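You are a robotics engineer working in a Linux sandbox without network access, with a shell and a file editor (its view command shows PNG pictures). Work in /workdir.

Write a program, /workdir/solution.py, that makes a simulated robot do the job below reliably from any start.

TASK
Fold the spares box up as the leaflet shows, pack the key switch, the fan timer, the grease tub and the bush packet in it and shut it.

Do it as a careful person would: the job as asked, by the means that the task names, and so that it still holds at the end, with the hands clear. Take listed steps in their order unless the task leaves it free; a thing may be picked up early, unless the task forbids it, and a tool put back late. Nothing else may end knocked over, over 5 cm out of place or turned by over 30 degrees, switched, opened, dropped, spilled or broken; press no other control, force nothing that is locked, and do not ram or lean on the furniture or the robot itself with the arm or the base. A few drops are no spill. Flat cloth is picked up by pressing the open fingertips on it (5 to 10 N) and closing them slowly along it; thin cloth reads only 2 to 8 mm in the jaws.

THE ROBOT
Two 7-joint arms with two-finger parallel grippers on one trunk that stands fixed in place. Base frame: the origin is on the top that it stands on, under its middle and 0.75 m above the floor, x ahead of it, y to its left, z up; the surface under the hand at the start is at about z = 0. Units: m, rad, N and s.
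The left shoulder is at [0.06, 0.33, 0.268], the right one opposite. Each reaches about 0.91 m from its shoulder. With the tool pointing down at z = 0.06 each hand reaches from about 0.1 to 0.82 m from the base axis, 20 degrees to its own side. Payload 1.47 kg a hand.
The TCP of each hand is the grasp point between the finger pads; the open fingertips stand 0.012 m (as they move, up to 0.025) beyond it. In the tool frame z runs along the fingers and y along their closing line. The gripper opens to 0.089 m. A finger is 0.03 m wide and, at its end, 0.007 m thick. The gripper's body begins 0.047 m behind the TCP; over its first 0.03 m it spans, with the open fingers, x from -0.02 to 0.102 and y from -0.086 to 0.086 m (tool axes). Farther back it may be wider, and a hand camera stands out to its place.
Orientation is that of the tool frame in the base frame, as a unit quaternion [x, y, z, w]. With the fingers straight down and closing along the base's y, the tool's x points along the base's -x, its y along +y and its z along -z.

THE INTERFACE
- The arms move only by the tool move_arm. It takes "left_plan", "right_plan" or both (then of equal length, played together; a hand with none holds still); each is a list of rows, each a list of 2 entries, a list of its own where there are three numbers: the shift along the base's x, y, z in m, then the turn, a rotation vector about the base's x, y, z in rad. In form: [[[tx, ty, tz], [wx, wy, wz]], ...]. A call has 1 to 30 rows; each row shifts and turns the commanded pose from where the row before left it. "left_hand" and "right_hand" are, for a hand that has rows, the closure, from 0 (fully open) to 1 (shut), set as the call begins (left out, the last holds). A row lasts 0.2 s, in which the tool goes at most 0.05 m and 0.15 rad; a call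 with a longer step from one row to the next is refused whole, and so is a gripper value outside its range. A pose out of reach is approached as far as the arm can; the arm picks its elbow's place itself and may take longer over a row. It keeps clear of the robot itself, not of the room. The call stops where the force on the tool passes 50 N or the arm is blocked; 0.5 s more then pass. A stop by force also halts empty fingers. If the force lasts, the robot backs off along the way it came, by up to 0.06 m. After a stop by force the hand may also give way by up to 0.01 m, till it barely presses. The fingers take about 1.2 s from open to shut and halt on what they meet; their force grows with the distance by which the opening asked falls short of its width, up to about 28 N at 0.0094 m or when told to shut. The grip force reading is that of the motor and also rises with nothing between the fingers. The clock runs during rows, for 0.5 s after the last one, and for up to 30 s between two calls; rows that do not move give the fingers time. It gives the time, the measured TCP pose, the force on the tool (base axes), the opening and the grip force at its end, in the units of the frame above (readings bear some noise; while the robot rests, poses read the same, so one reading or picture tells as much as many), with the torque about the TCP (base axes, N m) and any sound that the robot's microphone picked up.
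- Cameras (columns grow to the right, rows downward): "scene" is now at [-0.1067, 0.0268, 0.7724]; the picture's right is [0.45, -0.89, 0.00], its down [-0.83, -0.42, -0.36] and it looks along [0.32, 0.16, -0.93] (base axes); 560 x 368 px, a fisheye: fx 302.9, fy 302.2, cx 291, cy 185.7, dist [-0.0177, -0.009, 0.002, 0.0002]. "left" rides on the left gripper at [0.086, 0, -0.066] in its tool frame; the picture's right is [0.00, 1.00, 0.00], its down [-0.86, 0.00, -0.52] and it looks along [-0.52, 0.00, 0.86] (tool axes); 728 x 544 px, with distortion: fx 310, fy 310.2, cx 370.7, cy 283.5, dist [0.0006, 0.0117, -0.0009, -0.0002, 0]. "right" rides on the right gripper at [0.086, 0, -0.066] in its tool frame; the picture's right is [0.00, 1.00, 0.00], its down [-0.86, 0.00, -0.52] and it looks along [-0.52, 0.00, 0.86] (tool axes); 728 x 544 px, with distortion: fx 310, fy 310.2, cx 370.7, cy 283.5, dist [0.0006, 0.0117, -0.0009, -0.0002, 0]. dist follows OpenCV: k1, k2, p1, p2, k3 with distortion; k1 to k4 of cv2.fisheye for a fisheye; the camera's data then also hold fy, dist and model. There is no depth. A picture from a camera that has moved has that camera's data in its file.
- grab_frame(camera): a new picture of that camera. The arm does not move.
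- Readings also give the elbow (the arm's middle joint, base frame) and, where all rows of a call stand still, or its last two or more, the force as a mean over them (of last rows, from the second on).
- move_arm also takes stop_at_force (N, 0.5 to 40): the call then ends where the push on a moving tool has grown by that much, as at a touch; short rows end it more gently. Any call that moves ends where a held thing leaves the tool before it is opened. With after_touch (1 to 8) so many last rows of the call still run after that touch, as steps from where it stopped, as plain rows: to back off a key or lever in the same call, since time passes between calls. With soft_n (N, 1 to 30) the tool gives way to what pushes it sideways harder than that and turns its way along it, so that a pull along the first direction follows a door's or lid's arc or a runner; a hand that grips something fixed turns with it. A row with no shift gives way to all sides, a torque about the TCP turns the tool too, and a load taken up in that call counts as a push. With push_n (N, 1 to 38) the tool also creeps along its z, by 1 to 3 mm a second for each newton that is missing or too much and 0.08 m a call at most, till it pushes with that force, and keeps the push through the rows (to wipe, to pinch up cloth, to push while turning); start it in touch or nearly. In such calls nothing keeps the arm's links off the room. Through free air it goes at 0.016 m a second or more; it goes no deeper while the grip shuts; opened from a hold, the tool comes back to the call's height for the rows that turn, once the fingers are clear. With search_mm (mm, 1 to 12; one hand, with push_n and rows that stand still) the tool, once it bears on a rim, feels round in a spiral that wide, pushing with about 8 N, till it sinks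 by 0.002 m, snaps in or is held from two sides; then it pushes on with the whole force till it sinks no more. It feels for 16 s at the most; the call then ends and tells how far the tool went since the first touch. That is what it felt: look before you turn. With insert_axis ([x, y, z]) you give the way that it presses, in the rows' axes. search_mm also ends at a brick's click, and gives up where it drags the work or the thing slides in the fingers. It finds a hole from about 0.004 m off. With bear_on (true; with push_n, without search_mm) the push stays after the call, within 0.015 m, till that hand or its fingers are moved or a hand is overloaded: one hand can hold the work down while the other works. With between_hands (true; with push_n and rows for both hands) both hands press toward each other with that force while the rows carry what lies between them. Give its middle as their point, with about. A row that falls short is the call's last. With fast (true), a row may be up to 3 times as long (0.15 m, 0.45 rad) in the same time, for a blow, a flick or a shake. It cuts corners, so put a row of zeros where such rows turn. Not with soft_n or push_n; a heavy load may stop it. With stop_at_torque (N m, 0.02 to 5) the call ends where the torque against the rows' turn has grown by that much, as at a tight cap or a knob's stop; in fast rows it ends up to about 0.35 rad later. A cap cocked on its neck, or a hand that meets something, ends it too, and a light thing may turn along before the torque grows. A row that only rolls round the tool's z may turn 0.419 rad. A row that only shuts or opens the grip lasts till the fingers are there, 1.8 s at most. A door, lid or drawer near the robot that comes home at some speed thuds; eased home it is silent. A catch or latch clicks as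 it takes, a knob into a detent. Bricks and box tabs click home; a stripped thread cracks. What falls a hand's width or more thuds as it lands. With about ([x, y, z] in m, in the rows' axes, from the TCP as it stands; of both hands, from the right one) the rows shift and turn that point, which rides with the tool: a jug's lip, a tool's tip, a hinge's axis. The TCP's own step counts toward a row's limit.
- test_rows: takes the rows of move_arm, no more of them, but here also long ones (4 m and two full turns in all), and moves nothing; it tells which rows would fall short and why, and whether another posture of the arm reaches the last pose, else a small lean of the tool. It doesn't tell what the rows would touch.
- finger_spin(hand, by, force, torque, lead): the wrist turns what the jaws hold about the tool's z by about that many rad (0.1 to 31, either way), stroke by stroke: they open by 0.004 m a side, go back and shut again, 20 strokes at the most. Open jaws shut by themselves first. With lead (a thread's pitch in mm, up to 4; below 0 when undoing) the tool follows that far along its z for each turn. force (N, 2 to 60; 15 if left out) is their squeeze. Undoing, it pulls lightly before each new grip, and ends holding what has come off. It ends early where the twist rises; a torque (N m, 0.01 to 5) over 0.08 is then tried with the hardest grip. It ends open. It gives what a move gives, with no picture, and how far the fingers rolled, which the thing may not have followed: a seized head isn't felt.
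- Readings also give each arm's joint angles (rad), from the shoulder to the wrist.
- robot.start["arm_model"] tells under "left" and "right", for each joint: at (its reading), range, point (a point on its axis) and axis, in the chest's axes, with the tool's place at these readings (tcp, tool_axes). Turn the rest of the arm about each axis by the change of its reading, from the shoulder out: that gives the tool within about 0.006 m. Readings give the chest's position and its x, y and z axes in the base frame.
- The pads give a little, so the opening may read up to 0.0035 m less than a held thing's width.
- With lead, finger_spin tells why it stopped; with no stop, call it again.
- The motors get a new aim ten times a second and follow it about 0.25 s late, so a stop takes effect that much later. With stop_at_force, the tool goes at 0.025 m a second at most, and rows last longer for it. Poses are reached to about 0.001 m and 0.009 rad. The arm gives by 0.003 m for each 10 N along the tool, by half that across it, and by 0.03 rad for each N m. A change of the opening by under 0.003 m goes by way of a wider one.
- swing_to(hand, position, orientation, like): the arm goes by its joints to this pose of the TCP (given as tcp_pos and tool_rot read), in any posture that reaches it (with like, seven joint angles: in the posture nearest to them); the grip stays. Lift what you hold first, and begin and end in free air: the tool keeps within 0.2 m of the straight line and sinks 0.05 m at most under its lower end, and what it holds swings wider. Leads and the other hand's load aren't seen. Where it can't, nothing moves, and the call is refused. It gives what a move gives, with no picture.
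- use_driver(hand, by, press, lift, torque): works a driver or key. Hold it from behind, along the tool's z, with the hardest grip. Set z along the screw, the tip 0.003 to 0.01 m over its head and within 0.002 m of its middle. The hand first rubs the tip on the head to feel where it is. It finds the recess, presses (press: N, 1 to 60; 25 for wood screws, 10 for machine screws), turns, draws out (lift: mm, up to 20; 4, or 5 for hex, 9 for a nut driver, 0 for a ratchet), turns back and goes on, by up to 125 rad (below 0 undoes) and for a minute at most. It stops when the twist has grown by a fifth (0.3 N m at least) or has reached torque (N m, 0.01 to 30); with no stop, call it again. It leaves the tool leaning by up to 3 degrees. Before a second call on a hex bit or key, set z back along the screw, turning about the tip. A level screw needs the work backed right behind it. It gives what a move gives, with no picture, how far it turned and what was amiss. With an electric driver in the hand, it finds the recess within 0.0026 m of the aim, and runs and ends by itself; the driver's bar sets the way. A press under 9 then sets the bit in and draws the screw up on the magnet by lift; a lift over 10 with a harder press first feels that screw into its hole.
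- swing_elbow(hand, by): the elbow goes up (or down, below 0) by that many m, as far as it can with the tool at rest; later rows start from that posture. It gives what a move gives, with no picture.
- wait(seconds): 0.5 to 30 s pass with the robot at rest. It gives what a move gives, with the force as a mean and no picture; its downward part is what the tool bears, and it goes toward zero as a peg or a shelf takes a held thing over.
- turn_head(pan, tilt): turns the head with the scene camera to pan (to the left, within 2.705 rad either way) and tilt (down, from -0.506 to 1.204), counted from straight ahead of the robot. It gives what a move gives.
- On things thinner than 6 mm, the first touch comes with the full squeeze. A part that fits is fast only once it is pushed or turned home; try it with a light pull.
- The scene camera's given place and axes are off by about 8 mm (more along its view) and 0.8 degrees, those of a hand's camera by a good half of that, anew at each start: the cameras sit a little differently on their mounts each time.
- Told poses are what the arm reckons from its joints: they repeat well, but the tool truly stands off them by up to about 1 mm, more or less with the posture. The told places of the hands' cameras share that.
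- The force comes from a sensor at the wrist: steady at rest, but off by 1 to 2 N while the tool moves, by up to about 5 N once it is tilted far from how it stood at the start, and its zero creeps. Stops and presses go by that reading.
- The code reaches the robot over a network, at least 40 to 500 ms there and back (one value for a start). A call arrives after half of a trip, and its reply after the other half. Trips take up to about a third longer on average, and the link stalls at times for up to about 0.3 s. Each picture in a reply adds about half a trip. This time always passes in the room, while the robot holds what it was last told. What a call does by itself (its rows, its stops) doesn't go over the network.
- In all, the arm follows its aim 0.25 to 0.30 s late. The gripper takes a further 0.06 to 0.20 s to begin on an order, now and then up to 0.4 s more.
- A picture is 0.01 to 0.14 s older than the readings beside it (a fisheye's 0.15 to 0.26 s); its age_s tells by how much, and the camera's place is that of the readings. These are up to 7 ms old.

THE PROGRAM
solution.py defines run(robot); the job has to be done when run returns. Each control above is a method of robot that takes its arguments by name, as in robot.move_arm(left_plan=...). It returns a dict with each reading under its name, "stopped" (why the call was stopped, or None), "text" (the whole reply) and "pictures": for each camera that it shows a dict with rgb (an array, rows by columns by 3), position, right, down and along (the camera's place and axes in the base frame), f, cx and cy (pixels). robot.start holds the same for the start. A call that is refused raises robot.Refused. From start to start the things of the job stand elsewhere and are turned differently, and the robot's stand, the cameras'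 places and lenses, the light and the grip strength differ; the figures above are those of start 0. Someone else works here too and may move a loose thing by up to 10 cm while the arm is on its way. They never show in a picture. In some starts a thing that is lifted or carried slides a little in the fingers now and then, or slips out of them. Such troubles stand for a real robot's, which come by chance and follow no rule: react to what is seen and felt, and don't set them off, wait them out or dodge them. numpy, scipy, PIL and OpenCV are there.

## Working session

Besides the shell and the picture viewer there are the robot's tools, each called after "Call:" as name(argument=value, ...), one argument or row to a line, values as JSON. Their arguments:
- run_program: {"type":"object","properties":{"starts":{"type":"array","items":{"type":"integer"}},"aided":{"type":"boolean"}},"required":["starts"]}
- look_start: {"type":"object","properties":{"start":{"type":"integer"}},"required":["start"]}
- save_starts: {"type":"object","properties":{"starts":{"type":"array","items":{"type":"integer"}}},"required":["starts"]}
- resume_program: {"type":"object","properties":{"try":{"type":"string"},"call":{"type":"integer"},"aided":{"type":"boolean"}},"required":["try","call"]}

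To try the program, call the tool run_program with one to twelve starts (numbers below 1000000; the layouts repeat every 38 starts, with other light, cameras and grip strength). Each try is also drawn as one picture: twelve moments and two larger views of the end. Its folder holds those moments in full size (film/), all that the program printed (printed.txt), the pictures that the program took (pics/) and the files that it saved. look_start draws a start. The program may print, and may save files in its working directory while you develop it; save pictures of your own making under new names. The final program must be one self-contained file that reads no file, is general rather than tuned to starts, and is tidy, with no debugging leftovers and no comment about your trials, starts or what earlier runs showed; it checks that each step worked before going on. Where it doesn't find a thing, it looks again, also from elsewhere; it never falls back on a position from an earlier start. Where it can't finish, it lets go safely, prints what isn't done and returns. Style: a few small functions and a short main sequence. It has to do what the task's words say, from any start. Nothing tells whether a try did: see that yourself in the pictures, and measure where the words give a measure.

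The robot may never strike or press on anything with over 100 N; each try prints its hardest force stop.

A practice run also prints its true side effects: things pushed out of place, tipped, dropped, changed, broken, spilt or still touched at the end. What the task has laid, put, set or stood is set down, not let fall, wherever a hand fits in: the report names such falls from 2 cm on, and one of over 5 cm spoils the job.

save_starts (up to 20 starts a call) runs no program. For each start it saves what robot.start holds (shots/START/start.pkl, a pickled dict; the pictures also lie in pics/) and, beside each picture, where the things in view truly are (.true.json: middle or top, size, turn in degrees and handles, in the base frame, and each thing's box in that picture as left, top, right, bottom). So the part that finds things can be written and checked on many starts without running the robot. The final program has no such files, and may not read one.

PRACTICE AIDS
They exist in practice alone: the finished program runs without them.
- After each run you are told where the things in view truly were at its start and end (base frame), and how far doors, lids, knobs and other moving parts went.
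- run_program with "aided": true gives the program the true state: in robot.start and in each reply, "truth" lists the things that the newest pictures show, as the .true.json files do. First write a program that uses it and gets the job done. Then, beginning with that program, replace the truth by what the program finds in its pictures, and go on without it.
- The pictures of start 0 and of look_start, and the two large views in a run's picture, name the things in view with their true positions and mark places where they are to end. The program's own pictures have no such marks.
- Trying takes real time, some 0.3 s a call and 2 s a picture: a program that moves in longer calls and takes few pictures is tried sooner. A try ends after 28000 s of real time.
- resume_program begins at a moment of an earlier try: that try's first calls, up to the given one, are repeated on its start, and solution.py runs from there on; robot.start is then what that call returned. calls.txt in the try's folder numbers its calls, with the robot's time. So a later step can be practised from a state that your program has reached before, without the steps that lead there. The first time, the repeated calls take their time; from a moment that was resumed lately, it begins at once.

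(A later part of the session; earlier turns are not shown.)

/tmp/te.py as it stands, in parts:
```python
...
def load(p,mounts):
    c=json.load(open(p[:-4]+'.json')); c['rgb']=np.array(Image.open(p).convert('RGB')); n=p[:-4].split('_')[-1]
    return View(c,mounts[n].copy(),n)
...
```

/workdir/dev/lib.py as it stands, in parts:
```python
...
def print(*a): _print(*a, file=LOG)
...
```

```bash
cd /workdir; cat > /tmp/al.py <<'E'
import glob, numpy as np
runs={}
for d in sorted(glob.glob('runs/062_start*')):
    rows=[l.split() for l in open(d+'/calls.txt')]
    t=[0]+[float(r[1]) for r in rows]
    segs=[[]]
    for i,r in enumerate(rows):
        if r[3]=='grab_frame' and i and rows[i-1][3]=='grab_frame': segs.append([])
        elif r[3]=='move_arm': segs[-1].append(t[i+1]-t[i])
    runs[d[-4:]]=segs
stop={'1520','1560','1719','1843','1924'}
for k,s in runs.items(): print(k,'*' if k in stop else ' ',[len(x) for x in s])
import pickle; pickle.dump(runs,open('/tmp/al.pkl','wb'))
E
python3 /tmp/al.py; sed -n 1,410p src/30_ops.py
```

```text
1043   [1, 2, 0, 2, 42, 26, 7, 26, 9, 9, 9, 9, 56, 7, 26, 7, 26, 26, 18, 16, 20, 20, 14, 14, 35, 0]
1520 * [1, 2, 0, 2, 33, 26, 7, 26, 9, 9, 9, 9, 7, 55, 7, 26, 7, 26, 26, 7, 26, 18, 16, 14, 20, 14, 14, 35, 0]
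1560 * [1, 2, 0, 2, 32, 26, 7, 26, 9, 9, 9, 9, 55, 7, 26, 7, 26, 25, 26, 18, 16, 14, 14, 14, 14, 35, 0]
1602   [1, 2, 0, 2, 43, 26, 7, 26, 9, 9, 9, 9, 9, 55, 7, 26, 7, 26, 26, 18, 16, 20, 14, 14, 14, 35, 0]
1641   [1, 2, 0, 2, 52, 26, 7, 26, 9, 9, 9, 9, 55, 7, 26, 7, 26, 26, 18, 16, 14, 20, 14, 14, 35, 0]
1680   [1, 2, 0, 2, 52, 26, 7, 26, 9, 9, 9, 9, 55, 7, 26, 7, 26, 26, 18, 16, 19, 20, 14, 17, 35, 0]
1719 * [1, 2, 0, 2, 57, 26, 7, 26, 9, 9, 9, 9, 7, 55, 7, 26, 7, 26, 26, 16, 18, 16, 20, 19, 14, 14, 35, 0]
1760   [1, 2, 0, 2, 51, 26, 7, 26, 9, 9, 9, 7, 9, 55, 7, 26, 7, 26, 26, 16, 18, 16, 14, 19, 14, 16, 35, 0]
1802   [1, 2, 0, 2, 59, 26, 7, 26, 9, 9, 9, 9, 55, 7, 26, 7, 26, 26, 18, 16, 14, 14, 14, 16, 35, 0]
1843 * [1, 2, 0, 2, 50, 26, 12, 7, 26, 9, 7, 9, 9, 9, 9, 55, 7, 26, 7, 26, 26, 18, 16, 14, 20, 14, 14, 35, 0]
1884   [1, 2, 0, 2, 50, 26, 7, 26, 9, 9, 9, 9, 9, 55, 7, 26, 7, 26, 26, 18, 16, 20, 14, 14, 17, 35, 0]
1924 * [1, 2, 0, 2, 68, 26, 7, 26, 9, 9, 9, 9, 9, 58, 7, 26, 7, 26, 26, 18, 16, 14, 20, 14, 14, 35, 0]


# Laying the blank ready

# Where the fingertips may press on the flat blank.
SPOTS = np.array(across([(45, 138), (100, 95), (103, 35), (103, -30), (100, -88), (88, -195), (35, -255),
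                         (40, -150), (40, -60), (40, 60)]))


def from_arm(hand, tip, points):
    """How far points are from the line between an arm's base and its fingertips."""
    arm, away = tip - BASES[hand], points - BASES[hand]
    share = np.clip(np.sum(arm * away, -1) / np.sum(arm * arm, -1), 0, 1)
    return distance(away, share[..., None] * arm)


def best_spots(path):
    """Two spots on the blank, far apart, that the hands can follow along the most of the path, and how far."""
    tips = spread_out(SPOTS, path)
    left, right = tips[:, :, None], tips[:, None]
    fine = (left[..., 1] - right[..., 1] > 70)
    for hand, own, other in ((LEFT, left, right), (RIGHT, right, left)):
        fine &= (np.abs(distance(own, BASES[hand]) - 400) < 192) & (own[..., 0] > 70)
        fine &= (distance(own, 0) > 125) & (from_arm(hand, own, other) > 175)
    counts = np.logical_and.accumulate(fine).sum(0)
    merit = (counts + 1) * np.interp(distance(SPOTS[:, None], SPOTS), (175, 200, 260, 400), (0, 0.6, 1, 1.02))
    i, j = np.unravel_index(merit.argmax(), merit.shape)
    return {LEFT: SPOTS[i], RIGHT: SPOTS[j]}, counts[i, j]


def over_spots(spots, box, z):
    return {hand: np.array([*place(box, spot, z, 0)[:3], 75 if hand == LEFT else -75, 0, 0])
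            for hand, spot in spots.items()}


def slide(arms, spots, path):
    """Presses both hands' fingertips on the flat blank and slides it along the path."""
    arms.travel(over_spots(spots, path[0], CARD + 4))
    arms.play({hand: [arms.aim[hand]] * 5 for hand in spots}, push_n=6)
    z = {hand: arms.aim[hand][2] for hand in spots}
    log('press', z[LEFT], z[RIGHT], arms.force(LEFT), arms.force(RIGHT))
    arms.play({hand: [over_spots(spots, box, z[hand])[hand] for box in path] for hand in spots}, step=4, push_n=6)
    log('slid', arms.force(LEFT), arms.force(RIGHT))
    arms.travel({hand: arms.raised(hand, 200) for hand in spots})


def near(box, goal, mm, degrees):
    return distance(box[:2], goal[:2]) < mm and abs(box[2] - goal[2]) < degrees


def bring_blank(bench):
    """Slides the blank to where there is room to fold it, with its lid to the right."""
    goal = best_place(bench.room, FLAT_ROOM, (305, 0))
    for _ in range(16):
        bench.box[2] = (bench.box[2] + 180) % 360 - 180
        if near(bench.box, goal, 8, 3):
            return
        path = slide_path(bench.room, bench.box, goal)
        spots, count = best_spots(path)
        log('slide', goal, *spots.values(), count, path[count - 1], clearance(bench.room, BLANK, path).min())
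        if count < 2:
            break
        bench.arms.hover(over_spots(spots, path[0], 200))
        seen = bench.glance()
        if seen and near(bench.box, path[0], 25, 6):
            path += np.linspace(bench.box - path[0], 0, len(path))
            slide(bench.arms, spots, path[:count])
            bench.box = path[count - 1]
            seen = bench.glance()
        if not seen:
            bench.survey()
    raise Unfinished('the blank could not be slid to a free place')


def prepare(bench):
    """Finds the blank, slides it to a free place and calibrates the hands' cameras on it."""
    bench.survey()
    for _ in range(3):
        bring_blank(bench)
        if bench.calibrate(RIGHT) and bench.calibrate(LEFT):
            bring_blank(bench)
            return bench.look()
        bench.survey()
    raise Unfinished('the blank cannot be made out')


# Folding

def hold(bench, hand, ready, spot, azimuth, lean=(0, 0), force=34, z=CARD):
    """Pins the box down with the shut fingers of one hand, with the other one at its ready pose."""
    reach = distance(bench.pose(spot, z, 0)[:2], BASES[hand])
    lean = bench.leaning(hand, [spot], lean, least=np.clip(reach, NEAREST, 320))
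    pin = bench.pose(spot, z + 2.5 + np.hypot(*lean) / 6, azimuth, lean)
    bench.arms.travel({hand: pin, OTHER[hand]: ready}, width=0)
    bench.arms.bear(hand, force)


class Flap:
    """A flap as the narrow side of shut fingers works on it; r runs outward from the box's middle."""

    def __init__(self, bench, hand, name, along, azimuth, edge=None):
        self.bench, self.arms, self.hand, self.azimuth, self.table = bench, bench.arms, hand, azimuth, 0
        _, outward, self.root, outline = PANELS[name]
        self.edge = edge or max(outline @ unit(outward))
        self.length, self.pressed = self.edge - self.root, None
        self.out, self.hinge = unit(outward + bench.box[2]), turned(np.abs(unit(outward + 90)), bench.box[2])
        self.origin = bench.box[:2] + along * self.hinge

    def dip(self, lean):
        return np.abs(np.radians([lean @ self.out, lean @ self.hinge])) @ [HALF_FINGER, 6]

    def at(self, r, z):
        """The pose with the fingers' inner corner at r and so high over the table."""
        xy = self.origin + (r + HALF_FINGER) * self.out
        lean = lean_off(self.hand, xy)
        return np.array([*xy, self.table + z + self.dip(lean), self.azimuth + self.bench.box[2], *lean])

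    def corner(self, pose):
        return np.array([(pose[:2] - self.origin) @ self.out - HALF_FINGER, pose[2] - self.dip(pose[4:]) - self.table])

    def behind(self, angle):
        """The pose that holds the flap at this angle."""
        return self.at(*(turned((self.length - 9, -1.5), angle) + (self.root, 1)))

    def reach(self, pin):
        """Pins the box with the other hand and feels for the table in front of the flap."""
        hold(self.bench, OTHER[self.hand], self.at(self.edge + 9, 6), *pin)
        touched = self.arms.touch(self.hand, self.at(self.edge + 9, -4), step=2)
        self.table = self.corner(self.arms.pose(self.hand))[1]
        if not touched or self.table > 3 or self.arms.force(OTHER[self.hand])[2] < 12:
            raise Unfinished('the fingers did not get to a flap')

    def press_edge(self, force):
        """Presses on the flap's edge."""
        self.arms.move(self.hand, self.at(self.edge + 9, 0.3), self.at(self.edge - 1, 0.3), step=3)
        self.arms.press(self.hand, [*(force * self.out), 2], 0.35, 5)
        log('edge', self.table, self.corner(self.arms.pose(self.hand)) - (self.edge, 0), self.arms.force(self.hand))
        self.pressed = self.corner(self.arms.aim[self.hand])

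    def feel_edge(self, force, least):
        """Presses on the edge and takes its place from the feel; gives the shift from where it was seen."""
        self.press_edge(force)
        off = np.clip(self.corner(self.arms.pose(self.hand))[0] - self.edge, least, 4)
        self.origin += off * self.out
        self.pressed[0] -= off
        return off * self.out

    def swing(self, angles, shorter=0):
        """Takes the edge along its arc through these angles, on a radius so much shorter than the first one."""
        arm, low = self.pressed - (self.root, 0)
        way = np.maximum(arm - shorter, self.length - 13) * unit(np.array(angles))
        self.arms.move(self.hand, *[self.at(self.root + r, low + z) for r, z in way.T], step=6)

    def loosen(self):
        """Takes the edge up a little and eases it back, which leaves it standing just off the table."""
        self.swing([*range(3, 21, 3), 18, 18, *range(18, 0, -3)])
        self.arms.move(self.hand, self.at(self.edge + 4, 4), step=1.5)
        log('  loosened', *[f'{abbr(n)}={a:.1f}' for n, a in sorted(true_folds(0).items()) if n in ('front wall', 'wall top', 'inner wall')] if self.edge == 166 and snap(self.arms, self.hand, True) else '')

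    def pry(self, force, stops=(4, 9), curl=0):
        """Takes the edge up by friction and lets it spring back; tells whether it stayed on the fingers."""
        arms, shorter = self.arms, 0
        for angles in np.split(np.arange(3, 65, 3), stops):
            self.swing(angles, shorter + curl * np.minimum(angles / 42, 1) ** 2)
            push = turned([arms.force(self.hand)[:2] @ self.out, arms.force(self.hand)[2]], -angles[-1])
            shorter -= np.clip(0.3 * (push[0] - force), -1.5, 1.5)
            log('lifted', angles[-1], push, np.linalg.norm(self.corner(arms.pose(self.hand)) - (self.root, 0)) - self.length)
            if angles[-1] > 25 and np.linalg.norm(push) < 1.3:
                break
        arms.move(self.hand, self.at(self.root + 0.7 * self.length, self.length),
                  self.at(self.edge + 8, self.length / 2), self.at(self.edge + 8, 2), step=15)
        log('  pried', *[f'{abbr(n)}={a:.1f}' for n, a in sorted(true_folds(0).items()) if n in ('front wall', 'wall top', 'inner wall')] if self.edge == 166 and snap(arms, self.hand, True) else '')
        return angles[-1] > 45

    def push_to(self, angle):
        self.arms.move(self.hand, *map(self.behind, np.arange(18, angle, 8)), self.behind(angle), step=8)

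    def set_at(self, angle):
        """Holds the flap at the angle till its crease has set, and lets it come back."""
        asked = angle
        for _ in range(4):
            r, z = self.corner(self.arms.pose(self.hand)) - (self.root, 1)
            asked += np.clip(angle - 2.5 - np.degrees(np.arctan2(z, r)), -6, 6)
            self.arms.move(self.hand, *[self.behind(asked)] * 5)
        log('held', asked, self.arms.force(self.hand))
        self.arms.move(self.hand, *map(self.behind, np.linspace(angle, 90, 5)),
                       self.at(self.root + self.length / 2, self.length), step=12)


def crease(bench, hand, pin, name, along, azimuth, force, angle):
    """Lifts a flap by its edge and folds it so far over that it springs back to about square."""
    flap = Flap(bench, hand, name, along, azimuth)
    flap.reach(pin)
    if bench.folds.get(name, 0) < 45:
        flap.feel_edge(force, -2.5)
        flap.pry(force)
    flap.push_to(angle)
    flap.set_at(angle)


def draw_by_side(bench, wish, near_part):
    """Draws the box to a place with room all round; for a near part, keeping off the arms' bases comes first."""
    goal = best_place(bench.room, SIDED_ROOM, wish)
    if near_part and distance(spread_out([(-100, 100), (-100, -100)], goal), list(BASES.values())).min() < 120:
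        goal = best_place(bench.room, SIDED, (325, 0))
    draw_box(bench, goal, (86.5, 0), 90)


def fold_side(bench, name, effort):
    """Stands a side up; the hand that is nearer to the box works on the near side."""
    own, s = (RIGHT, 1) if bench.box[1] < 40 else (LEFT, -1)
    if name == 'far side':
        crease(bench, OTHER[own], [(-45, -45 * s), -45 * s], name, 45 * s, -180 * s, 11 + effort, 148 + effort)
    else:
        draw_by_side(bench, (325, bench.box[1]), near_part=True)
        crease(bench, own, [(35, 50 * s), 70 * s, (15, 3 * s)], name, 40 * s, 180 * s, 11 + effort, 148 + effort)
    bench.folds.update({name.replace('side', ear): -24 for ear in ('front ear', 'back ear')})


def pinch(arms, goals, hand, width=40):
    """Takes the hands to their goals and shuts one of them on card; gives the thickness that it holds."""
    arms.travel(goals, z=80, width={other: width * (other == hand) for other in goals})
    arms.move(hand, *[goals[hand]] * 5, width=0)
    log('pinch', arms.width(hand), arms.force(hand))
    return arms.width(hand)


def let_go(arms, hand, width=40):
    arms.move(hand, *[arms.aim[hand]] * 4, width=width)


def fold_ear(bench, name, effort):
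    """Sweeps an ear in, well past square, while the other hand holds its side upright."""
    arms, sx, sy = bench.arms, 1 if 'far' in name else -1, 1 if 'front' in name else -1
    hand = LEFT if sy > 0 else RIGHT
    draw_by_side(bench, bench.box[:2], near_part=sx < 0)
    bearing = heading(hand, bench.pose((120 * sx, 100 * sy), 0, 0)[:2]) - bench.box[2]
    azimuth = sy * min(70, 135 + sy * bearing)

    def spot(a, gap=0.0):
        along, normal = unit(a)[::-1] * [-sx, sy], unit(a) * [sx, sy]
        bulk = np.abs(turned(normal, -azimuth)) @ [HALF_FINGER, 6]
        return np.array([86.5 * sx, 68 * sy]) + 34 * along + (bulk + 1.5 + gap) * normal

    cramped = distance(bench.pose((86.5 * sx, -35 * sy), 0, 0)[:2], BASES[OTHER[hand]]) < 270
    held = (86.5 * sx, -sy * (20 if cramped else 35))
    slant = bench.leaning(OTHER[hand], [held], (0, 0 if cramped else -20 * sy), toward=(0, 1))
    grip = bench.pose(held, 18, -90 * sy, slant)
    spots = [spot(-26, 15), *map(spot, np.linspace(-10, 157 + 3 * effort, 15))]
    lean = bench.leaning(hand, spots, slant + (0, sy * (19 if cramped else 25)))
    poses = [bench.pose(xy - 12 * np.tan(np.radians(lean)), 23, azimuth, lean) for xy in spots]
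    if pinch(arms, {OTHER[hand]: grip, hand: poses[0]}, OTHER[hand]) > 0.8:
        arms.move(hand, *poses, *poses[-1:] * 13, step=10)
        log('ear', arms.force(hand), lean, cramped)
        arms.move(hand, *poses[-1:-5:-1], step=10)
    let_go(arms, OTHER[hand])


def pry_front(bench, flap):
    """Gets the edge of the inner wall off the table, pressing harder at each try."""
    bench.box[:2] += flap.feel_edge(8, -1)
    flap.loosen()
    for force in (7, 9, 11):
        flap.press_edge(force)
        if flap.pry(force, stops=(4, 7, 9, 11, 13, 16), curl=3.5):
            return
    raise Unfinished('the front wall does not come up')


def roll_front(bench):
    """Raises the front wall and lays the inner wall over the ears; tells whether the fingers rest on it."""
    draw_box(bench, best_place(bench.room, EARED_ROOM, bench.box[:2]), (86.5, 0), 90, slack=8)
    flap = Flap(bench, LEFT, 'front wall', 0, 90, edge=166)
    flap.reach([(0, -56), 0, (0, -24), 28])
    if bench.folds.get('front wall', 0) < 12:
        pry_front(bench, flap)
    else:
        flap.length -= 8
    flap.push_to(90)
    way = (88, flap.length - 10.5), (72, flap.length - 12.5), (59, flap.length / 2 + 26), (45, 62), (47, 55)
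    bench.arms.move(LEFT, *[bench.pose((0, y), z, 90) for y, z in way], step=6)
    log('rolled', bench.arms.force(LEFT))
    return bench.arms.touch(LEFT, bench.pose((0, 52), 37, 90), force=6)


def jaws(bench, inner, z, width):
    """The left hand's pose astride the front wall, with the inner fingertip at this y and z."""
    return bench.pose((0, inner + width / 2), z - shortening(width), 0)


def follow_down(bench):
    """Opens the fingers that rest on the inner wall, and swings it down with the inner one."""
    arms = bench.arms
    log('topped', arms.force(LEFT), arms.pose(LEFT)[2])
    arms.move(LEFT, bench.pose((0, 47), 53, 90), bench.pose((0, 37), 54, 0), step=6)
    for inner, z, width in ((37, 54, 14), (36, 54, 30), (35, 54, 45), (35, 53, 58), (35, 41, 58), (35, 38, 44),
                            (38, 32, 38), (43, 24, 33)):
        arms.move(LEFT, *[jaws(bench, inner, z, width)] * 2, width=width, step=6)
        if arms.force(LEFT)[2] > 22:
            raise Unfinished('the inner wall does not go down')


def pinch_front(bench):
    """Pinches the foot of the inner wall against the front wall, again and again till they meet."""
    arms = bench.arms
    for _ in range(6):
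        arms.insist(LEFT, *[jaws(bench, 48, 18, 28)] * 2, width=28, step=6)
        arms.insist(LEFT, jaws(bench, 46, 5.5, 28), step=4)
        log('down', arms.force(LEFT), arms.width(LEFT), arms.pose(LEFT)[2])
        outward = unit(bench.box[2] + 90)
        bench.box[:2] += np.clip(0.25 * (arms.force(LEFT)[:2] @ outward - 2), 0, 2) * outward
        arms.insist(LEFT, *[bench.pose((0, 68), 6, 0)] * 12, width=0)
        log('pinch', arms.width(LEFT), arms.force(LEFT))
        if arms.width(LEFT) < 11:
            break
    for width in (5, 8.5, 12, 36):
        arms.move(LEFT, *[bench.pose((0, 68), 6, 0)] * 3, width=width)
    arms.lift(LEFT)


def lock_front(bench):
    """Pinches the double wall together and presses on its top; tells whether both tabs were heard to click."""
    arms, locked = bench.arms, bench.arms.clicks + 2
    follow_down(bench)
    for _ in range(3):
        pinch_front(bench)
        for x in (0, -45, 45):
            arms.travel({LEFT: bench.pose((x, 66), 56, 90)}, width=0)
            arms.touch(LEFT, bench.pose((x, 66), 40, 90), force=25)
            log('seated', arms.force(LEFT), arms.pose(LEFT)[2])
            if arms.clicks >= locked:
                return True
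        arms.travel({LEFT: jaws(bench, 40, 30, 40)}, width=40)
    return False


def fold_front(bench):
    """Rolls the front wall over the ears, till its tabs have clicked home."""
    for _ in range(4):
        mark(bench, 'front wall')
        if attempt(bench, roll_front) and attempt(bench, lock_front):
            bench.folds.update({part: 90 for part in PANELS if 'front' in part}, **{'wall top': 90, 'inner wall': 90})
            bench.folds.update({'far side': 89, 'near side': 89})
            return bench.look()
        bench.arms.lift(LEFT, 130)
        bench.look('front wall')
    raise Unfinished('the front wall could not be locked')


def draw_box(bench, goal, handle=(0, 68), azimuth=0, slack=12, z=20):
    """Draws the box by one of its walls to another place."""
    arms = bench.arms
    for _ in range(3):
        if near(bench.box, goal, slack, slack / 2):
            return
        log('carry', goal)
        goals = {RIGHT: kept_off(RIGHT, bench.pose((0, -220), HIGH, -90)), LEFT: bench.pose(handle, z, azimuth)}
        if 1 < pinch(arms, goals, LEFT) < 14:
            arms.move(LEFT, place(goal, handle, z, azimuth), step=15, turn=4)
            bench.box = goal
        let_go(arms, LEFT)
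        bench.look()


def fold_wing(bench, name, effort):
    if name == 'far wing':
        draw_box(bench, best_place(bench.room, FAR_WING_ROOM, (305, 60)))
        spot = np.clip(245 - bench.box[0], -55, -30), -228
        crease(bench, LEFT, [spot, -70, (0, -18)], name, -174, -180, 11 + effort, 149 + 2 * effort)
    else:
        draw_box(bench, best_place(bench.room, NEAR_WING_ROOM, (350, 60)))
        crease(bench, RIGHT, [(35, -165), 70, (15, 3)], name, -178, 180, 11 + effort, 151 + 2 * effort)


def fold_tuck(bench, name, effort):
    draw_box(bench, best_place(bench.room, NEAR_WING_ROOM, (350, 60)))
    crease(bench, RIGHT, [(20, -170), 0, (0, 25)], name, -25, -90, 13 + effort, 135 + 2 * effort)


def on_lid(wall, lid, r, off):
    """The y and z of a point r along the lid and off its middle plane, with the two folds at these angles."""
    frame = panel_frames([0, 0, 0], {'back wall': wall, 'lid': lid})['lid']
    return on_panel(frame, (0, -117 - r), off)[1:]


def hold_front(bench, ready):
    hold(bench, LEFT, ready, (30, 79), 90, (5, 12), 18, 49)


def lift_lid(bench, _, effort):
    """Pulls the lid up by its tuck, so that it stays high enough for a finger to get under it."""
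    arms, wall, lid = bench.arms, bench.folds.get('back wall', 0), bench.folds.get('lid', 0)

    def grip(a):
        y, z = on_lid(wall + a, lid, 134.5, 17)
        return bench.pose((-30, y), z, 0, (0, wall + lid + 0.85 * a - 7))

    top = 52 + 2 * effort - wall - lid
    hold_front(bench, grip(0) + [0, 0, 70, 0, 0, 0])
    arms.travel({RIGHT: grip(0)}, width=40)
    arms.move(RIGHT, *[grip(0)] * 4, width=0)
    log('tuck pinch', arms.width(RIGHT), arms.force(RIGHT))
    arms.move(RIGHT, *map(grip, np.linspace(0, top, 13)), *[grip(top)] * 15, step=12)
    log('lid up', arms.force(RIGHT), arms.force(LEFT)); snap(arms, LEFT)
    arms.move(RIGHT, *map(grip, np.linspace(top, top - 28, 7)), step=12)
    let_go(arms, RIGHT)
    arms.insist(RIGHT, arms.aim[RIGHT] + [*(50 * attitude(arms.aim[RIGHT]).apply([0, 0, -1])), 0, 0, 0])
    arms.lift(RIGHT, 170)
    bench.folds['lid'] = 2
```

```bash
cd /workdir; cat > /tmp/al2.py <<'E'
import pickle, numpy as np
runs=pickle.load(open('/tmp/al.pkl','rb'))
stop={'1520','1560','1719','1843','1924'}
def show(title,get):
    print('==',title)
    for k,s in runs.items():
        for x in get(s): print(k,'*' if k in stop else ' ',' '.join(f'{v:3.1f}' for v in x))
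cre=lambda s:[x for x in s[5:] if len(x) in (25,26)]
show('far side',lambda s:cre(s)[:1]); show('near side',lambda s:cre(s)[1:2]); show('far wing',lambda s:cre(s)[2:3]); show('tuck',lambda s:cre(s)[3:4]); show('near wing',lambda s:cre(s)[4:])
show('front',lambda s:[x for x in s[5:] if len(x)>50])
E
python3 /tmp/al2.py; grep -n "def travel" -A22 src/10_motion.py;  grep -n "def press" -A16 src/10_motion.py
```

```text
== far side
1043   6.6 0.9 1.3 1.3 1.1 1.1 1.3 1.7 1.7 1.2 1.1 1.1 1.1 1.1 1.5 1.7 3.1 2.1 4.7 1.7 1.7 1.7 1.7 2.1 5.5 0.9
1520 * 5.7 0.9 1.3 1.2 1.1 1.1 1.2 1.8 1.8 1.0 1.1 1.1 1.1 1.0 1.5 1.7 3.1 2.1 4.6 1.9 1.7 1.6 1.7 2.1 5.1 0.9
1560 * 6.1 0.9 1.4 1.4 1.2 1.2 1.4 1.7 1.8 1.2 1.1 1.1 1.2 1.2 1.5 1.8 3.2 2.1 4.9 1.7 1.8 1.8 1.7 2.2 5.3 0.9
1602   6.0 0.9 1.3 1.3 1.1 1.1 1.3 1.8 1.7 1.1 1.1 1.1 1.1 1.1 1.5 1.6 3.1 2.2 4.7 1.6 1.8 1.7 1.9 2.3 5.0 1.0
1641   5.9 0.8 1.2 1.2 1.0 1.0 1.2 1.6 1.6 1.0 1.0 1.0 1.0 1.0 1.4 1.7 3.0 2.0 4.6 1.6 1.6 1.6 1.6 2.0 5.0 0.8
1680   5.8 0.9 1.3 1.2 1.1 1.0 1.3 1.8 1.7 1.1 1.0 1.1 1.1 1.0 1.5 1.7 3.1 2.0 4.7 1.7 1.6 1.7 1.7 2.0 5.3 0.8
1719 * 5.9 0.8 1.3 1.2 1.0 1.1 1.2 1.7 1.8 1.0 1.1 1.0 1.1 1.0 1.5 1.6 3.1 2.0 4.6 1.7 1.6 1.7 1.7 2.0 5.1 0.8
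1760   6.7 1.0 1.4 1.4 1.2 1.1 1.4 2.1 1.9 1.1 1.2 1.2 1.2 1.2 1.6 1.8 3.2 2.2 4.7 1.8 1.8 1.8 1.8 2.2 5.2 1.0
1802   6.2 1.0 1.3 1.4 1.2 1.1 1.4 1.8 1.8 1.2 1.1 1.2 1.2 1.1 1.6 1.8 3.1 2.2 4.7 1.8 1.8 1.8 1.9 2.2 5.2 0.9
1843 * 6.2 0.9 1.3 1.3 1.0 1.1 1.3 1.7 1.7 1.1 1.0 1.1 1.1 1.1 1.5 1.6 3.2 2.1 4.6 1.7 1.7 1.7 1.6 2.1 5.0 0.9
1884   5.9 0.8 1.2 1.2 1.0 1.0 1.2 1.7 1.6 1.0 1.0 1.0 1.0 1.0 1.4 1.6 3.0 2.0 4.6 1.6 1.6 1.6 1.6 2.0 5.2 0.8
1924 * 5.8 0.8 1.3 1.2 1.0 1.1 1.2 1.6 1.7 1.0 1.0 1.0 1.1 1.0 1.4 1.7 3.0 2.0 4.7 1.6 1.6 1.6 1.7 2.0 5.1 0.8
== near side
1043   5.9 0.9 1.3 1.3 1.1 1.1 1.3 1.8 1.7 1.1 1.1 1.1 1.1 1.0 1.5 1.7 3.1 2.1 4.7 1.7 1.7 1.7 1.7 2.1 5.5 0.9
1520 * 6.2 0.9 1.2 1.3 1.1 1.0 1.3 1.8 1.7 1.0 1.1 1.1 1.1 1.0 1.5 1.7 3.1 2.0 4.7 1.7 1.6 1.7 1.7 2.1 5.6 0.9
1560 * 6.7 1.0 1.4 1.3 1.2 1.1 1.4 1.9 1.7 1.2 1.2 1.2 1.1 1.2 1.5 1.7 3.2 2.1 4.8 1.8 1.7 1.8 1.7 2.3 5.1 0.9
1602   5.8 0.9 1.3 1.3 1.3 1.1 1.3 1.8 1.7 1.1 1.1 1.1 1.1 1.1 1.5 1.7 3.3 2.1 4.8 1.7 1.7 1.7 1.7 2.1 5.1 1.8
1641   6.2 0.8 1.2 1.2 1.0 1.0 1.3 1.7 1.6 1.0 1.0 1.0 1.0 1.0 1.4 1.6 3.0 2.0 4.6 1.6 1.6 1.6 1.6 2.0 5.5 0.8
1680   6.4 1.1 1.2 1.3 1.1 1.1 1.2 1.7 1.7 1.1 1.1 1.0 1.1 1.1 1.5 1.6 3.1 2.1 4.7 1.6 1.7 1.7 1.7 2.0 5.5 0.9
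1719 * 6.1 0.8 1.3 1.2 1.1 1.0 1.3 1.6 1.6 1.0 1.1 1.0 1.1 1.0 1.5 1.6 3.1 2.0 4.7 1.6 1.7 1.6 1.7 2.0 5.4 0.9
1760   6.3 1.0 1.3 1.5 1.2 1.2 1.4 1.8 1.9 1.2 1.2 1.2 1.2 1.2 1.6 1.8 3.2 2.2 4.8 1.8 1.8 1.8 1.8 2.1 5.6 1.0
1802   6.8 1.8 1.5 1.3 1.4 1.1 1.4 1.8 1.7 1.2 1.2 1.2 1.1 1.2 1.6 1.8 3.2 2.2 4.9 1.7 2.0 1.8 1.8 2.1 5.3 1.1
1843 * 6.3 0.9 1.3 1.2 1.3 1.0 1.3 1.7 1.7 1.1 1.0 1.1 1.1 1.2 1.4 1.7 3.1 2.0 4.7 1.8 1.6 1.7 1.7 2.1 5.5 0.8
1884   5.7 0.8 1.2 1.2 1.2 1.0 1.2 1.6 1.6 1.0 1.0 1.0 1.0 1.0 1.4 1.6 3.0 2.0 4.6 1.6 1.6 1.6 1.6 2.0 5.0 0.8
1924 * 5.7 0.8 1.2 1.2 1.1 1.0 1.2 1.7 1.6 1.0 1.1 1.0 1.0 1.0 1.4 1.7 3.0 2.0 4.7 1.6 1.6 1.6 1.7 2.0 5.0 1.0
== far wing
1043   6.4 0.9 1.3 1.3 1.1 1.1 1.3 1.8 1.7 1.1 1.1 1.1 1.1 1.1 1.5 1.6 3.1 1.9 4.7 1.7 1.7 1.7 1.7 2.1 5.9 0.9
1520 * 7.0 1.7 1.3 1.1 1.1 1.0 1.3 1.8 1.7 1.3 1.1 1.2 1.0 1.1 1.5 1.6 3.1 1.9 4.6 1.7 1.7 1.7 1.6 2.1 5.9 0.9
1560 * 6.3 1.0 1.3 1.2 1.1 1.2 1.3 1.7 1.8 1.2 1.1 1.2 1.1 1.2 1.6 1.8 3.1 2.1 4.7 1.9 1.7 1.8 1.8 2.1 6.1 0.9
1602   6.5 0.9 1.3 1.2 1.1 1.1 1.3 1.8 1.8 1.0 1.1 1.1 1.1 1.1 1.5 1.8 3.0 2.0 4.7 1.6 1.7 1.7 1.7 2.1 5.9 0.9
1641   6.3 0.8 1.2 1.2 1.0 1.0 1.2 1.7 1.7 1.0 1.0 1.0 1.0 1.0 1.4 1.6 3.0 1.8 4.6 1.6 1.6 1.6 1.6 2.0 5.9 0.8
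1680   6.3 0.9 1.3 1.1 1.0 1.1 1.3 1.7 1.7 1.1 1.0 1.1 1.1 1.0 1.5 1.7 3.0 1.9 4.7 1.6 1.7 1.7 1.7 2.1 5.8 0.9
1719 * 6.3 0.9 1.2 1.1 1.0 1.0 1.3 1.7 1.7 1.0 1.1 1.0 1.1 1.0 1.5 1.7 3.0 1.9 4.6 1.7 1.6 1.7 1.7 2.1 5.8 0.8
1760   6.7 1.1 1.3 1.2 1.2 1.2 1.4 2.0 1.8 1.2 1.2 1.2 1.2 1.2 1.6 1.8 3.1 2.1 4.7 1.8 1.8 1.8 1.8 2.2 6.0 1.0
1802   7.2 1.7 1.4 1.2 1.2 1.2 1.4 1.6 1.8 1.2 1.2 1.1 1.2 1.2 1.5 1.8 3.2 2.0 4.7 1.8 1.8 1.8 1.8 2.2 6.0 1.1
1843 * 6.4 0.9 1.2 1.2 1.1 1.0 1.4 1.7 1.6 1.1 1.1 1.0 1.1 1.1 1.5 2.0 3.1 1.8 4.7 1.7 1.6 1.7 1.7 2.0 5.9 0.9
1884   7.0 1.6 1.2 1.2 1.0 1.0 1.2 1.6 1.6 1.0 1.0 1.0 1.0 1.0 1.4 1.6 3.0 1.8 4.6 1.6 1.6 1.6 1.6 2.0 5.8 0.8
1924 * 6.2 0.9 1.7 1.0 1.1 1.0 1.2 1.7 1.7 1.0 1.0 1.1 1.0 1.0 1.5 1.6 3.0 1.8 4.7 1.6 1.6 1.6 1.7 2.0 5.8 0.9
== tuck
1043   4.7 0.9 1.3 1.3 1.3 1.1 1.3 1.7 1.7 1.1 1.1 1.1 1.1 1.1 1.5 1.7 3.1 1.7 4.3 1.7 1.7 1.7 1.6 2.2 3.9 1.0
1520 * 4.7 0.8 1.3 1.3 1.2 1.1 1.3 1.7 1.6 1.1 1.1 1.0 1.1 1.1 1.5 1.6 3.1 1.7 4.2 1.7 1.8 1.6 1.7 2.1 3.9 0.8
1560 * 5.1 1.0 1.3 1.3 1.4 1.1 1.4 1.9 1.7 1.2 1.2 1.1 1.1 1.2 1.6 1.7 3.2 1.7 4.4 1.7 1.9 1.7 1.8 2.1 4.0 0.9
1602   4.9 0.9 1.2 1.3 1.3 1.1 1.4 1.7 1.8 1.1 1.1 1.2 1.1 1.1 1.5 1.6 3.1 1.7 4.3 1.7 1.7 1.8 1.7 2.1 3.8 0.9
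1641   4.7 0.8 1.2 1.2 1.2 1.0 1.2 1.7 1.6 1.2 1.0 1.0 1.0 1.0 1.4 1.6 3.0 1.6 4.3 1.6 1.6 1.6 1.6 2.0 3.8 0.8
1680   5.3 0.8 1.3 1.3 1.2 1.1 1.3 1.8 1.6 1.1 1.1 1.0 1.1 1.1 1.4 1.7 3.1 1.6 4.3 1.7 1.7 1.6 1.7 2.1 3.9 0.8
1719 * 4.8 0.8 1.3 1.2 1.3 1.0 1.3 1.6 1.7 1.0 1.0 1.1 1.0 1.1 1.5 1.6 3.0 1.7 4.2 1.7 1.6 1.7 1.6 2.1 3.8 1.0
1760   5.1 1.1 1.3 1.4 1.5 1.4 1.4 2.0 1.7 1.2 1.2 1.2 1.2 1.2 1.6 1.8 3.2 1.8 4.4 1.8 1.8 1.8 1.8 2.2 4.0 1.0
1802   5.7 1.1 1.3 1.4 1.4 1.2 1.4 1.7 1.8 1.3 1.2 1.2 1.1 1.2 1.6 1.8 3.1 1.9 4.3 1.8 1.8 1.7 1.8 3.0 4.0 0.9
1843 * 4.7 0.9 1.3 1.2 1.3 1.1 1.2 1.8 1.6 1.1 1.1 1.0 1.1 1.0 1.5 1.7 3.0 1.7 4.3 1.7 1.6 1.7 1.7 2.0 3.9 1.0
1884   4.7 0.8 1.2 1.2 1.2 1.0 1.2 1.7 1.6 1.1 1.0 1.0 1.0 1.0 1.4 1.6 3.0 1.6 4.2 1.6 1.6 1.6 1.6 2.0 3.8 0.8
1924 * 5.5 1.6 1.2 1.3 1.2 1.0 1.3 1.6 2.1 1.1 1.0 1.0 1.0 1.1 1.4 1.6 3.1 1.6 4.2 1.7 1.6 1.6 1.7 2.0 3.8 0.9
== near wing
1043   7.8 0.9 1.3 1.3 1.1 1.1 1.3 1.7 1.7 1.1 1.1 1.1 1.1 1.1 1.5 1.7 3.1 1.7 4.7 1.7 1.7 1.7 1.7 2.1 5.5 0.9
1520 * 7.5 1.1 1.3 1.3 1.3 1.0 1.3 1.7 1.7 1.2 1.3 1.1 1.0 1.1 1.5 1.6 3.1 1.9 4.7 1.6 1.7 1.7 1.6 2.1 5.5 1.0
1520 * 6.3 0.9 1.3 1.2 1.3 1.1 1.3 1.6 1.7 1.1 1.0 1.1 1.1 1.0 1.5 1.6 3.1 1.9 4.7 1.7 1.6 1.7 1.7 2.0 5.5 0.9
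1560 * 8.3 1.8 1.4 1.3 1.5 1.1 1.3 1.7 1.8 1.1 1.2 1.1 1.2 1.2 1.5 1.8 2.0 4.7 1.8 1.8 1.7 1.8 2.2 5.6 0.9
1560 * 8.1 1.8 1.3 1.4 1.2 1.1 1.3 1.9 1.7 1.2 1.2 1.2 1.2 1.2 1.6 1.8 3.1 1.9 4.8 1.8 1.7 1.8 1.7 2.2 5.6 1.1
1602   8.2 1.7 1.3 1.3 1.3 1.1 1.3 1.8 1.7 1.0 1.1 1.1 1.2 1.1 1.5 1.7 3.1 1.9 4.7 1.7 1.8 1.6 1.7 2.1 5.5 0.9
1641   7.3 0.8 1.2 1.2 1.0 1.0 1.2 1.8 1.6 1.0 1.0 1.0 1.0 1.0 1.4 1.7 3.0 1.6 4.6 1.6 1.6 1.6 1.6 2.0 5.4 1.0
1680   7.4 0.9 1.3 1.2 1.3 1.0 1.3 1.7 1.6 1.1 1.1 1.0 1.1 1.1 1.5 1.6 3.1 1.7 4.6 1.7 1.7 1.6 1.7 2.1 5.5 0.8
1719 * 7.5 0.9 1.2 1.3 1.0 1.1 1.2 1.7 1.7 1.0 1.1 1.0 1.1 1.0 1.5 1.6 3.1 1.8 4.7 1.6 1.7 1.6 1.6 2.1 5.5 0.8
1760   8.4 1.7 1.4 1.4 1.5 1.2 1.3 1.9 1.8 1.2 1.2 1.2 1.2 1.2 1.6 1.8 3.2 2.0 4.8 1.7 1.9 1.7 1.9 2.1 5.6 1.0
1802   7.8 1.0 1.3 1.4 1.4 1.1 1.4 1.9 1.7 1.2 1.1 1.2 1.4 1.1 1.7 1.7 3.2 2.0 4.8 1.7 1.8 1.7 1.8 2.2 5.5 1.0
1843 * 7.2 1.0 1.3 1.3 1.2 1.1 1.3 1.7 1.7 1.1 1.0 1.1 1.1 1.0 1.5 1.7 3.1 1.8 4.7 1.7 1.7 1.6 1.7 2.1 5.5 0.8
1884   7.4 0.8 1.2 1.2 1.0 1.0 1.2 1.8 1.6 1.0 1.0 1.0 1.0 1.0 1.4 1.6 3.0 1.8 4.5 1.7 1.6 1.5 1.6 2.0 5.5 0.8
1924 * 7.6 0.8 1.3 1.2 1.2 1.1 1.2 1.7 1.7 1.5 1.0 1.0 1.1 1.0 1.4 1.6 3.1 1.8 4.6 1.7 1.6 1.6 1.7 2.0 5.4 0.8
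== front
1043   4.8 1.0 1.2 1.3 1.2 1.0 1.3 1.8 1.7 1.0 1.1 1.1 1.1 1.1 3.5 1.7 2.1 1.1 1.1 1.1 1.1 1.1 1.5 1.3 1.1 1.1 1.1 1.3 1.7 2.9 5.1 3.1 1.8 3.3 1.3 1.3 1.3 1.3 1.5 1.3 1.1 1.3 1.5 1.1 1.5 3.0 2.2 1.3 1.3 1.7 1.1 3.3 0.9 2.1 3.5 0.9
1520 * 4.1 0.9 1.3 1.0 1.1 1.1 1.2 1.7 1.7 1.1 1.0 1.1 1.1 1.1 3.4 1.9 2.1 1.1 1.0 1.1 1.1 1.0 1.5 1.3 1.1 1.0 1.1 1.3 1.7 2.8 5.1 3.1 1.8 3.3 1.2 1.3 1.3 1.3 1.4 1.3 1.0 1.3 1.8 1.5 3.1 1.2 2.3 1.2 1.9 1.1 2.6 0.9 1.9 3.5 0.8
1560 * 4.9 1.0 1.3 1.4 1.2 1.1 1.4 1.8 1.7 1.2 1.1 1.2 1.1 1.2 3.6 2.0 2.2 1.2 1.1 1.2 1.2 1.1 1.5 1.4 1.1 1.2 1.1 1.3 1.8 3.0 5.2 3.2 2.0 4.2 1.4 1.3 1.4 1.5 1.7 3.3 1.5 2.4 3.3 2.0 4.2 3.7 2.1 1.4 1.9 1.4 3.3 1.0 1.9 3.6 1.0
1602   4.9 0.9 1.3 1.3 1.1 1.1 1.3 1.7 1.8 1.3 1.7 1.3 1.7 1.3 3.5 1.9 2.8 1.6 1.3 1.3 1.3 1.1 1.5 1.3 1.1 1.1 1.1 1.4 1.6 2.9 5.1 3.2 1.9 3.3 1.3 1.3 1.3 1.3 1.5 1.3 1.6 2.2 1.9 2.0 5.1 1.7 1.8 1.8 2.0 1.2 2.6 0.9 1.9 3.5 0.9
1641   4.6 0.8 1.2 1.2 1.1 1.0 1.2 1.6 1.6 1.0 1.0 1.0 1.0 1.0 3.4 1.8 2.2 1.0 1.0 1.0 1.0 1.0 1.4 1.3 1.0 1.0 1.0 1.2 1.6 2.8 5.0 3.0 1.7 3.2 1.2 1.4 1.2 1.2 1.5 1.1 1.6 1.2 1.4 1.4 3.0 1.6 1.7 1.2 1.8 1.0 3.2 0.8 1.8 3.4 0.8
1680   4.6 1.0 1.2 1.3 1.1 1.1 1.2 1.8 1.6 1.1 1.1 1.0 1.1 1.1 3.4 1.9 2.1 1.0 1.1 1.1 1.1 1.0 1.5 1.3 1.0 1.1 1.1 1.2 1.8 2.9 5.1 3.2 1.9 3.2 1.3 1.3 1.3 1.3 1.6 1.3 1.6 1.4 1.3 1.4 3.1 1.7 1.9 1.4 1.7 1.3 2.7 0.9 2.1 3.5 0.9
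1719 * 4.3 0.8 1.3 1.2 1.1 1.0 1.2 1.7 1.6 1.1 1.1 1.0 1.0 1.1 3.4 1.7 2.0 1.1 1.1 1.0 1.0 1.1 1.4 1.3 1.0 1.1 1.0 1.3 1.6 2.8 5.1 3.1 1.8 3.2 1.3 1.2 1.3 1.2 1.4 1.3 1.0 1.3 1.2 1.5 3.0 1.7 1.8 1.2 1.9 1.0 2.6 0.9 1.8 3.5 0.8
1760   5.1 1.0 1.4 1.2 1.2 1.2 1.4 2.0 1.9 3.2 1.5 1.6 1.3 3.2 4.0 2.1 2.4 1.9 1.4 1.3 1.4 1.7 2.2 1.6 1.4 3.2 1.8 1.4 2.0 3.2 5.2 3.9 2.0 4.1 2.2 2.9 2.0 2.1 2.2 1.8 2.2 1.8 2.4 1.7 3.3 2.0 2.0 1.4 2.0 1.2 3.0 1.0 1.9 3.6 1.0
1802   4.6 1.0 1.4 1.4 1.2 1.2 1.4 1.7 1.8 1.2 1.1 1.4 1.2 1.2 3.5 2.0 2.2 1.2 1.2 1.2 1.1 1.2 1.6 1.4 1.1 1.2 1.2 1.3 1.8 3.0 5.2 3.2 2.0 3.4 1.4 1.3 1.4 1.4 1.6 1.4 1.1 1.4 1.4 1.6 3.1 1.8 1.4 1.4 1.9 1.4 3.4 0.9 2.0 3.6 0.9
1843 * 4.8 1.0 1.3 1.1 1.0 1.1 1.2 1.8 1.7 1.0 1.1 1.1 1.1 1.0 3.5 1.8 2.1 1.1 1.1 1.0 1.1 1.1 1.4 1.3 1.1 1.1 1.1 1.2 1.7 2.9 5.1 3.1 1.9 3.2 1.3 1.3 1.2 1.4 1.5 1.2 1.1 1.4 1.8 1.5 3.3 1.7 1.9 1.3 1.9 1.2 2.8 0.9 1.9 3.4 0.9
1884   4.6 0.7 1.3 1.2 1.0 1.0 1.2 1.6 1.6 1.0 1.0 1.0 1.0 1.0 3.4 1.8 2.0 1.0 1.0 1.0 1.0 1.0 1.4 1.2 1.0 1.0 1.0 1.2 1.6 2.8 5.0 3.0 1.8 3.2 1.2 1.2 1.2 1.2 1.4 1.2 1.0 1.3 1.9 1.4 3.0 2.1 1.7 1.2 1.6 1.0 2.6 0.8 1.8 3.4 0.8
1924 * 4.7 0.9 1.2 1.2 1.1 1.0 1.2 1.7 2.0 1.1 1.0 1.0 1.1 1.0 3.4 1.9 2.0 1.0 1.1 1.0 1.0 1.0 1.5 1.2 1.0 1.1 1.0 1.2 1.6 2.9 5.0 3.0 2.0 3.2 1.3 1.2 1.2 1.2 1.5 1.2 1.7 1.2 1.8 1.4 3.0 1.4 1.5 3.0 1.2 1.8 1.2 2.0 1.1 2.6 0.8 1.9 3.4 0.8
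164:    def travel(self, goals, z=70, slack=4, **options):
165-        """Takes the hands over what stands on the table to their goals."""
166-        for _ in range(3):
167-            arrived = self.play({hand: self.over(hand, pose, z) for hand, pose in goals.items()}, **options)
168-            self.aim.update({hand: self.pose(hand) for hand in goals})
169-            if arrived and self.play({hand: [pose] for hand, pose in goals.items()}):
170-                return
171-        if max(distance(self.pose(hand), pose) for hand, pose in goals.items()) > slack:
172-            raise Unfinished('a hand did not get to its place')
173-
174-    def lift(self, hand, z=70):
175-        self.insist(hand, self.raised(hand, z))
176-        self.aim[hand] = self.pose(hand)
177-
178-    def withdraw(self):
179-        """Sets down or lets go of whatever a hand has in its jaws, and takes both hands up."""
180-        for hand in (LEFT, RIGHT):
181-            self.aim[hand] = pose = self.pose(hand)
182-            if self.reply[hand + '_grip_force'] > 8 and self.width(hand) > 1:
183-                if self.width(hand) > 15:
184-                    self.touch(hand, np.array([*pose[:2], 2, *pose[3:]]), force=4, step=5)
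185-                self.move(hand, *[self.aim[hand]] * 5, width=self.width(hand) + 12)
186-            self.lift(hand, HIGH)
209:    def press(self, hand, force, give, rounds):
210-        """Moves on, by give mm for each newton that is missing, till what the hand touches pushes back so hard."""
211-        for _ in range(rounds):
212-            shift = np.clip(give * (self.force(hand) - force), -6, 6)
213-            self.move(hand, *[self.aim[hand] + [*shift, 0, 0, 0]] * 2, step=4)
214-
215-    def bear(self, hand, force):
216-        """Presses down, and keeps pressing till that hand is moved again."""
217-        self.press(hand, [0, 0, force], 0.2, 4)
218-        log('pressed', self.force(hand), self.pose(hand))
219-        along = force * np.cos(np.radians(np.hypot(*self.aim[hand][4:])))
220-        self.move(hand, *[self.aim[hand]] * 3, push_n=float(along), bear_on=True)
221-        log('bear', self.force(hand), self.pose(hand))
```

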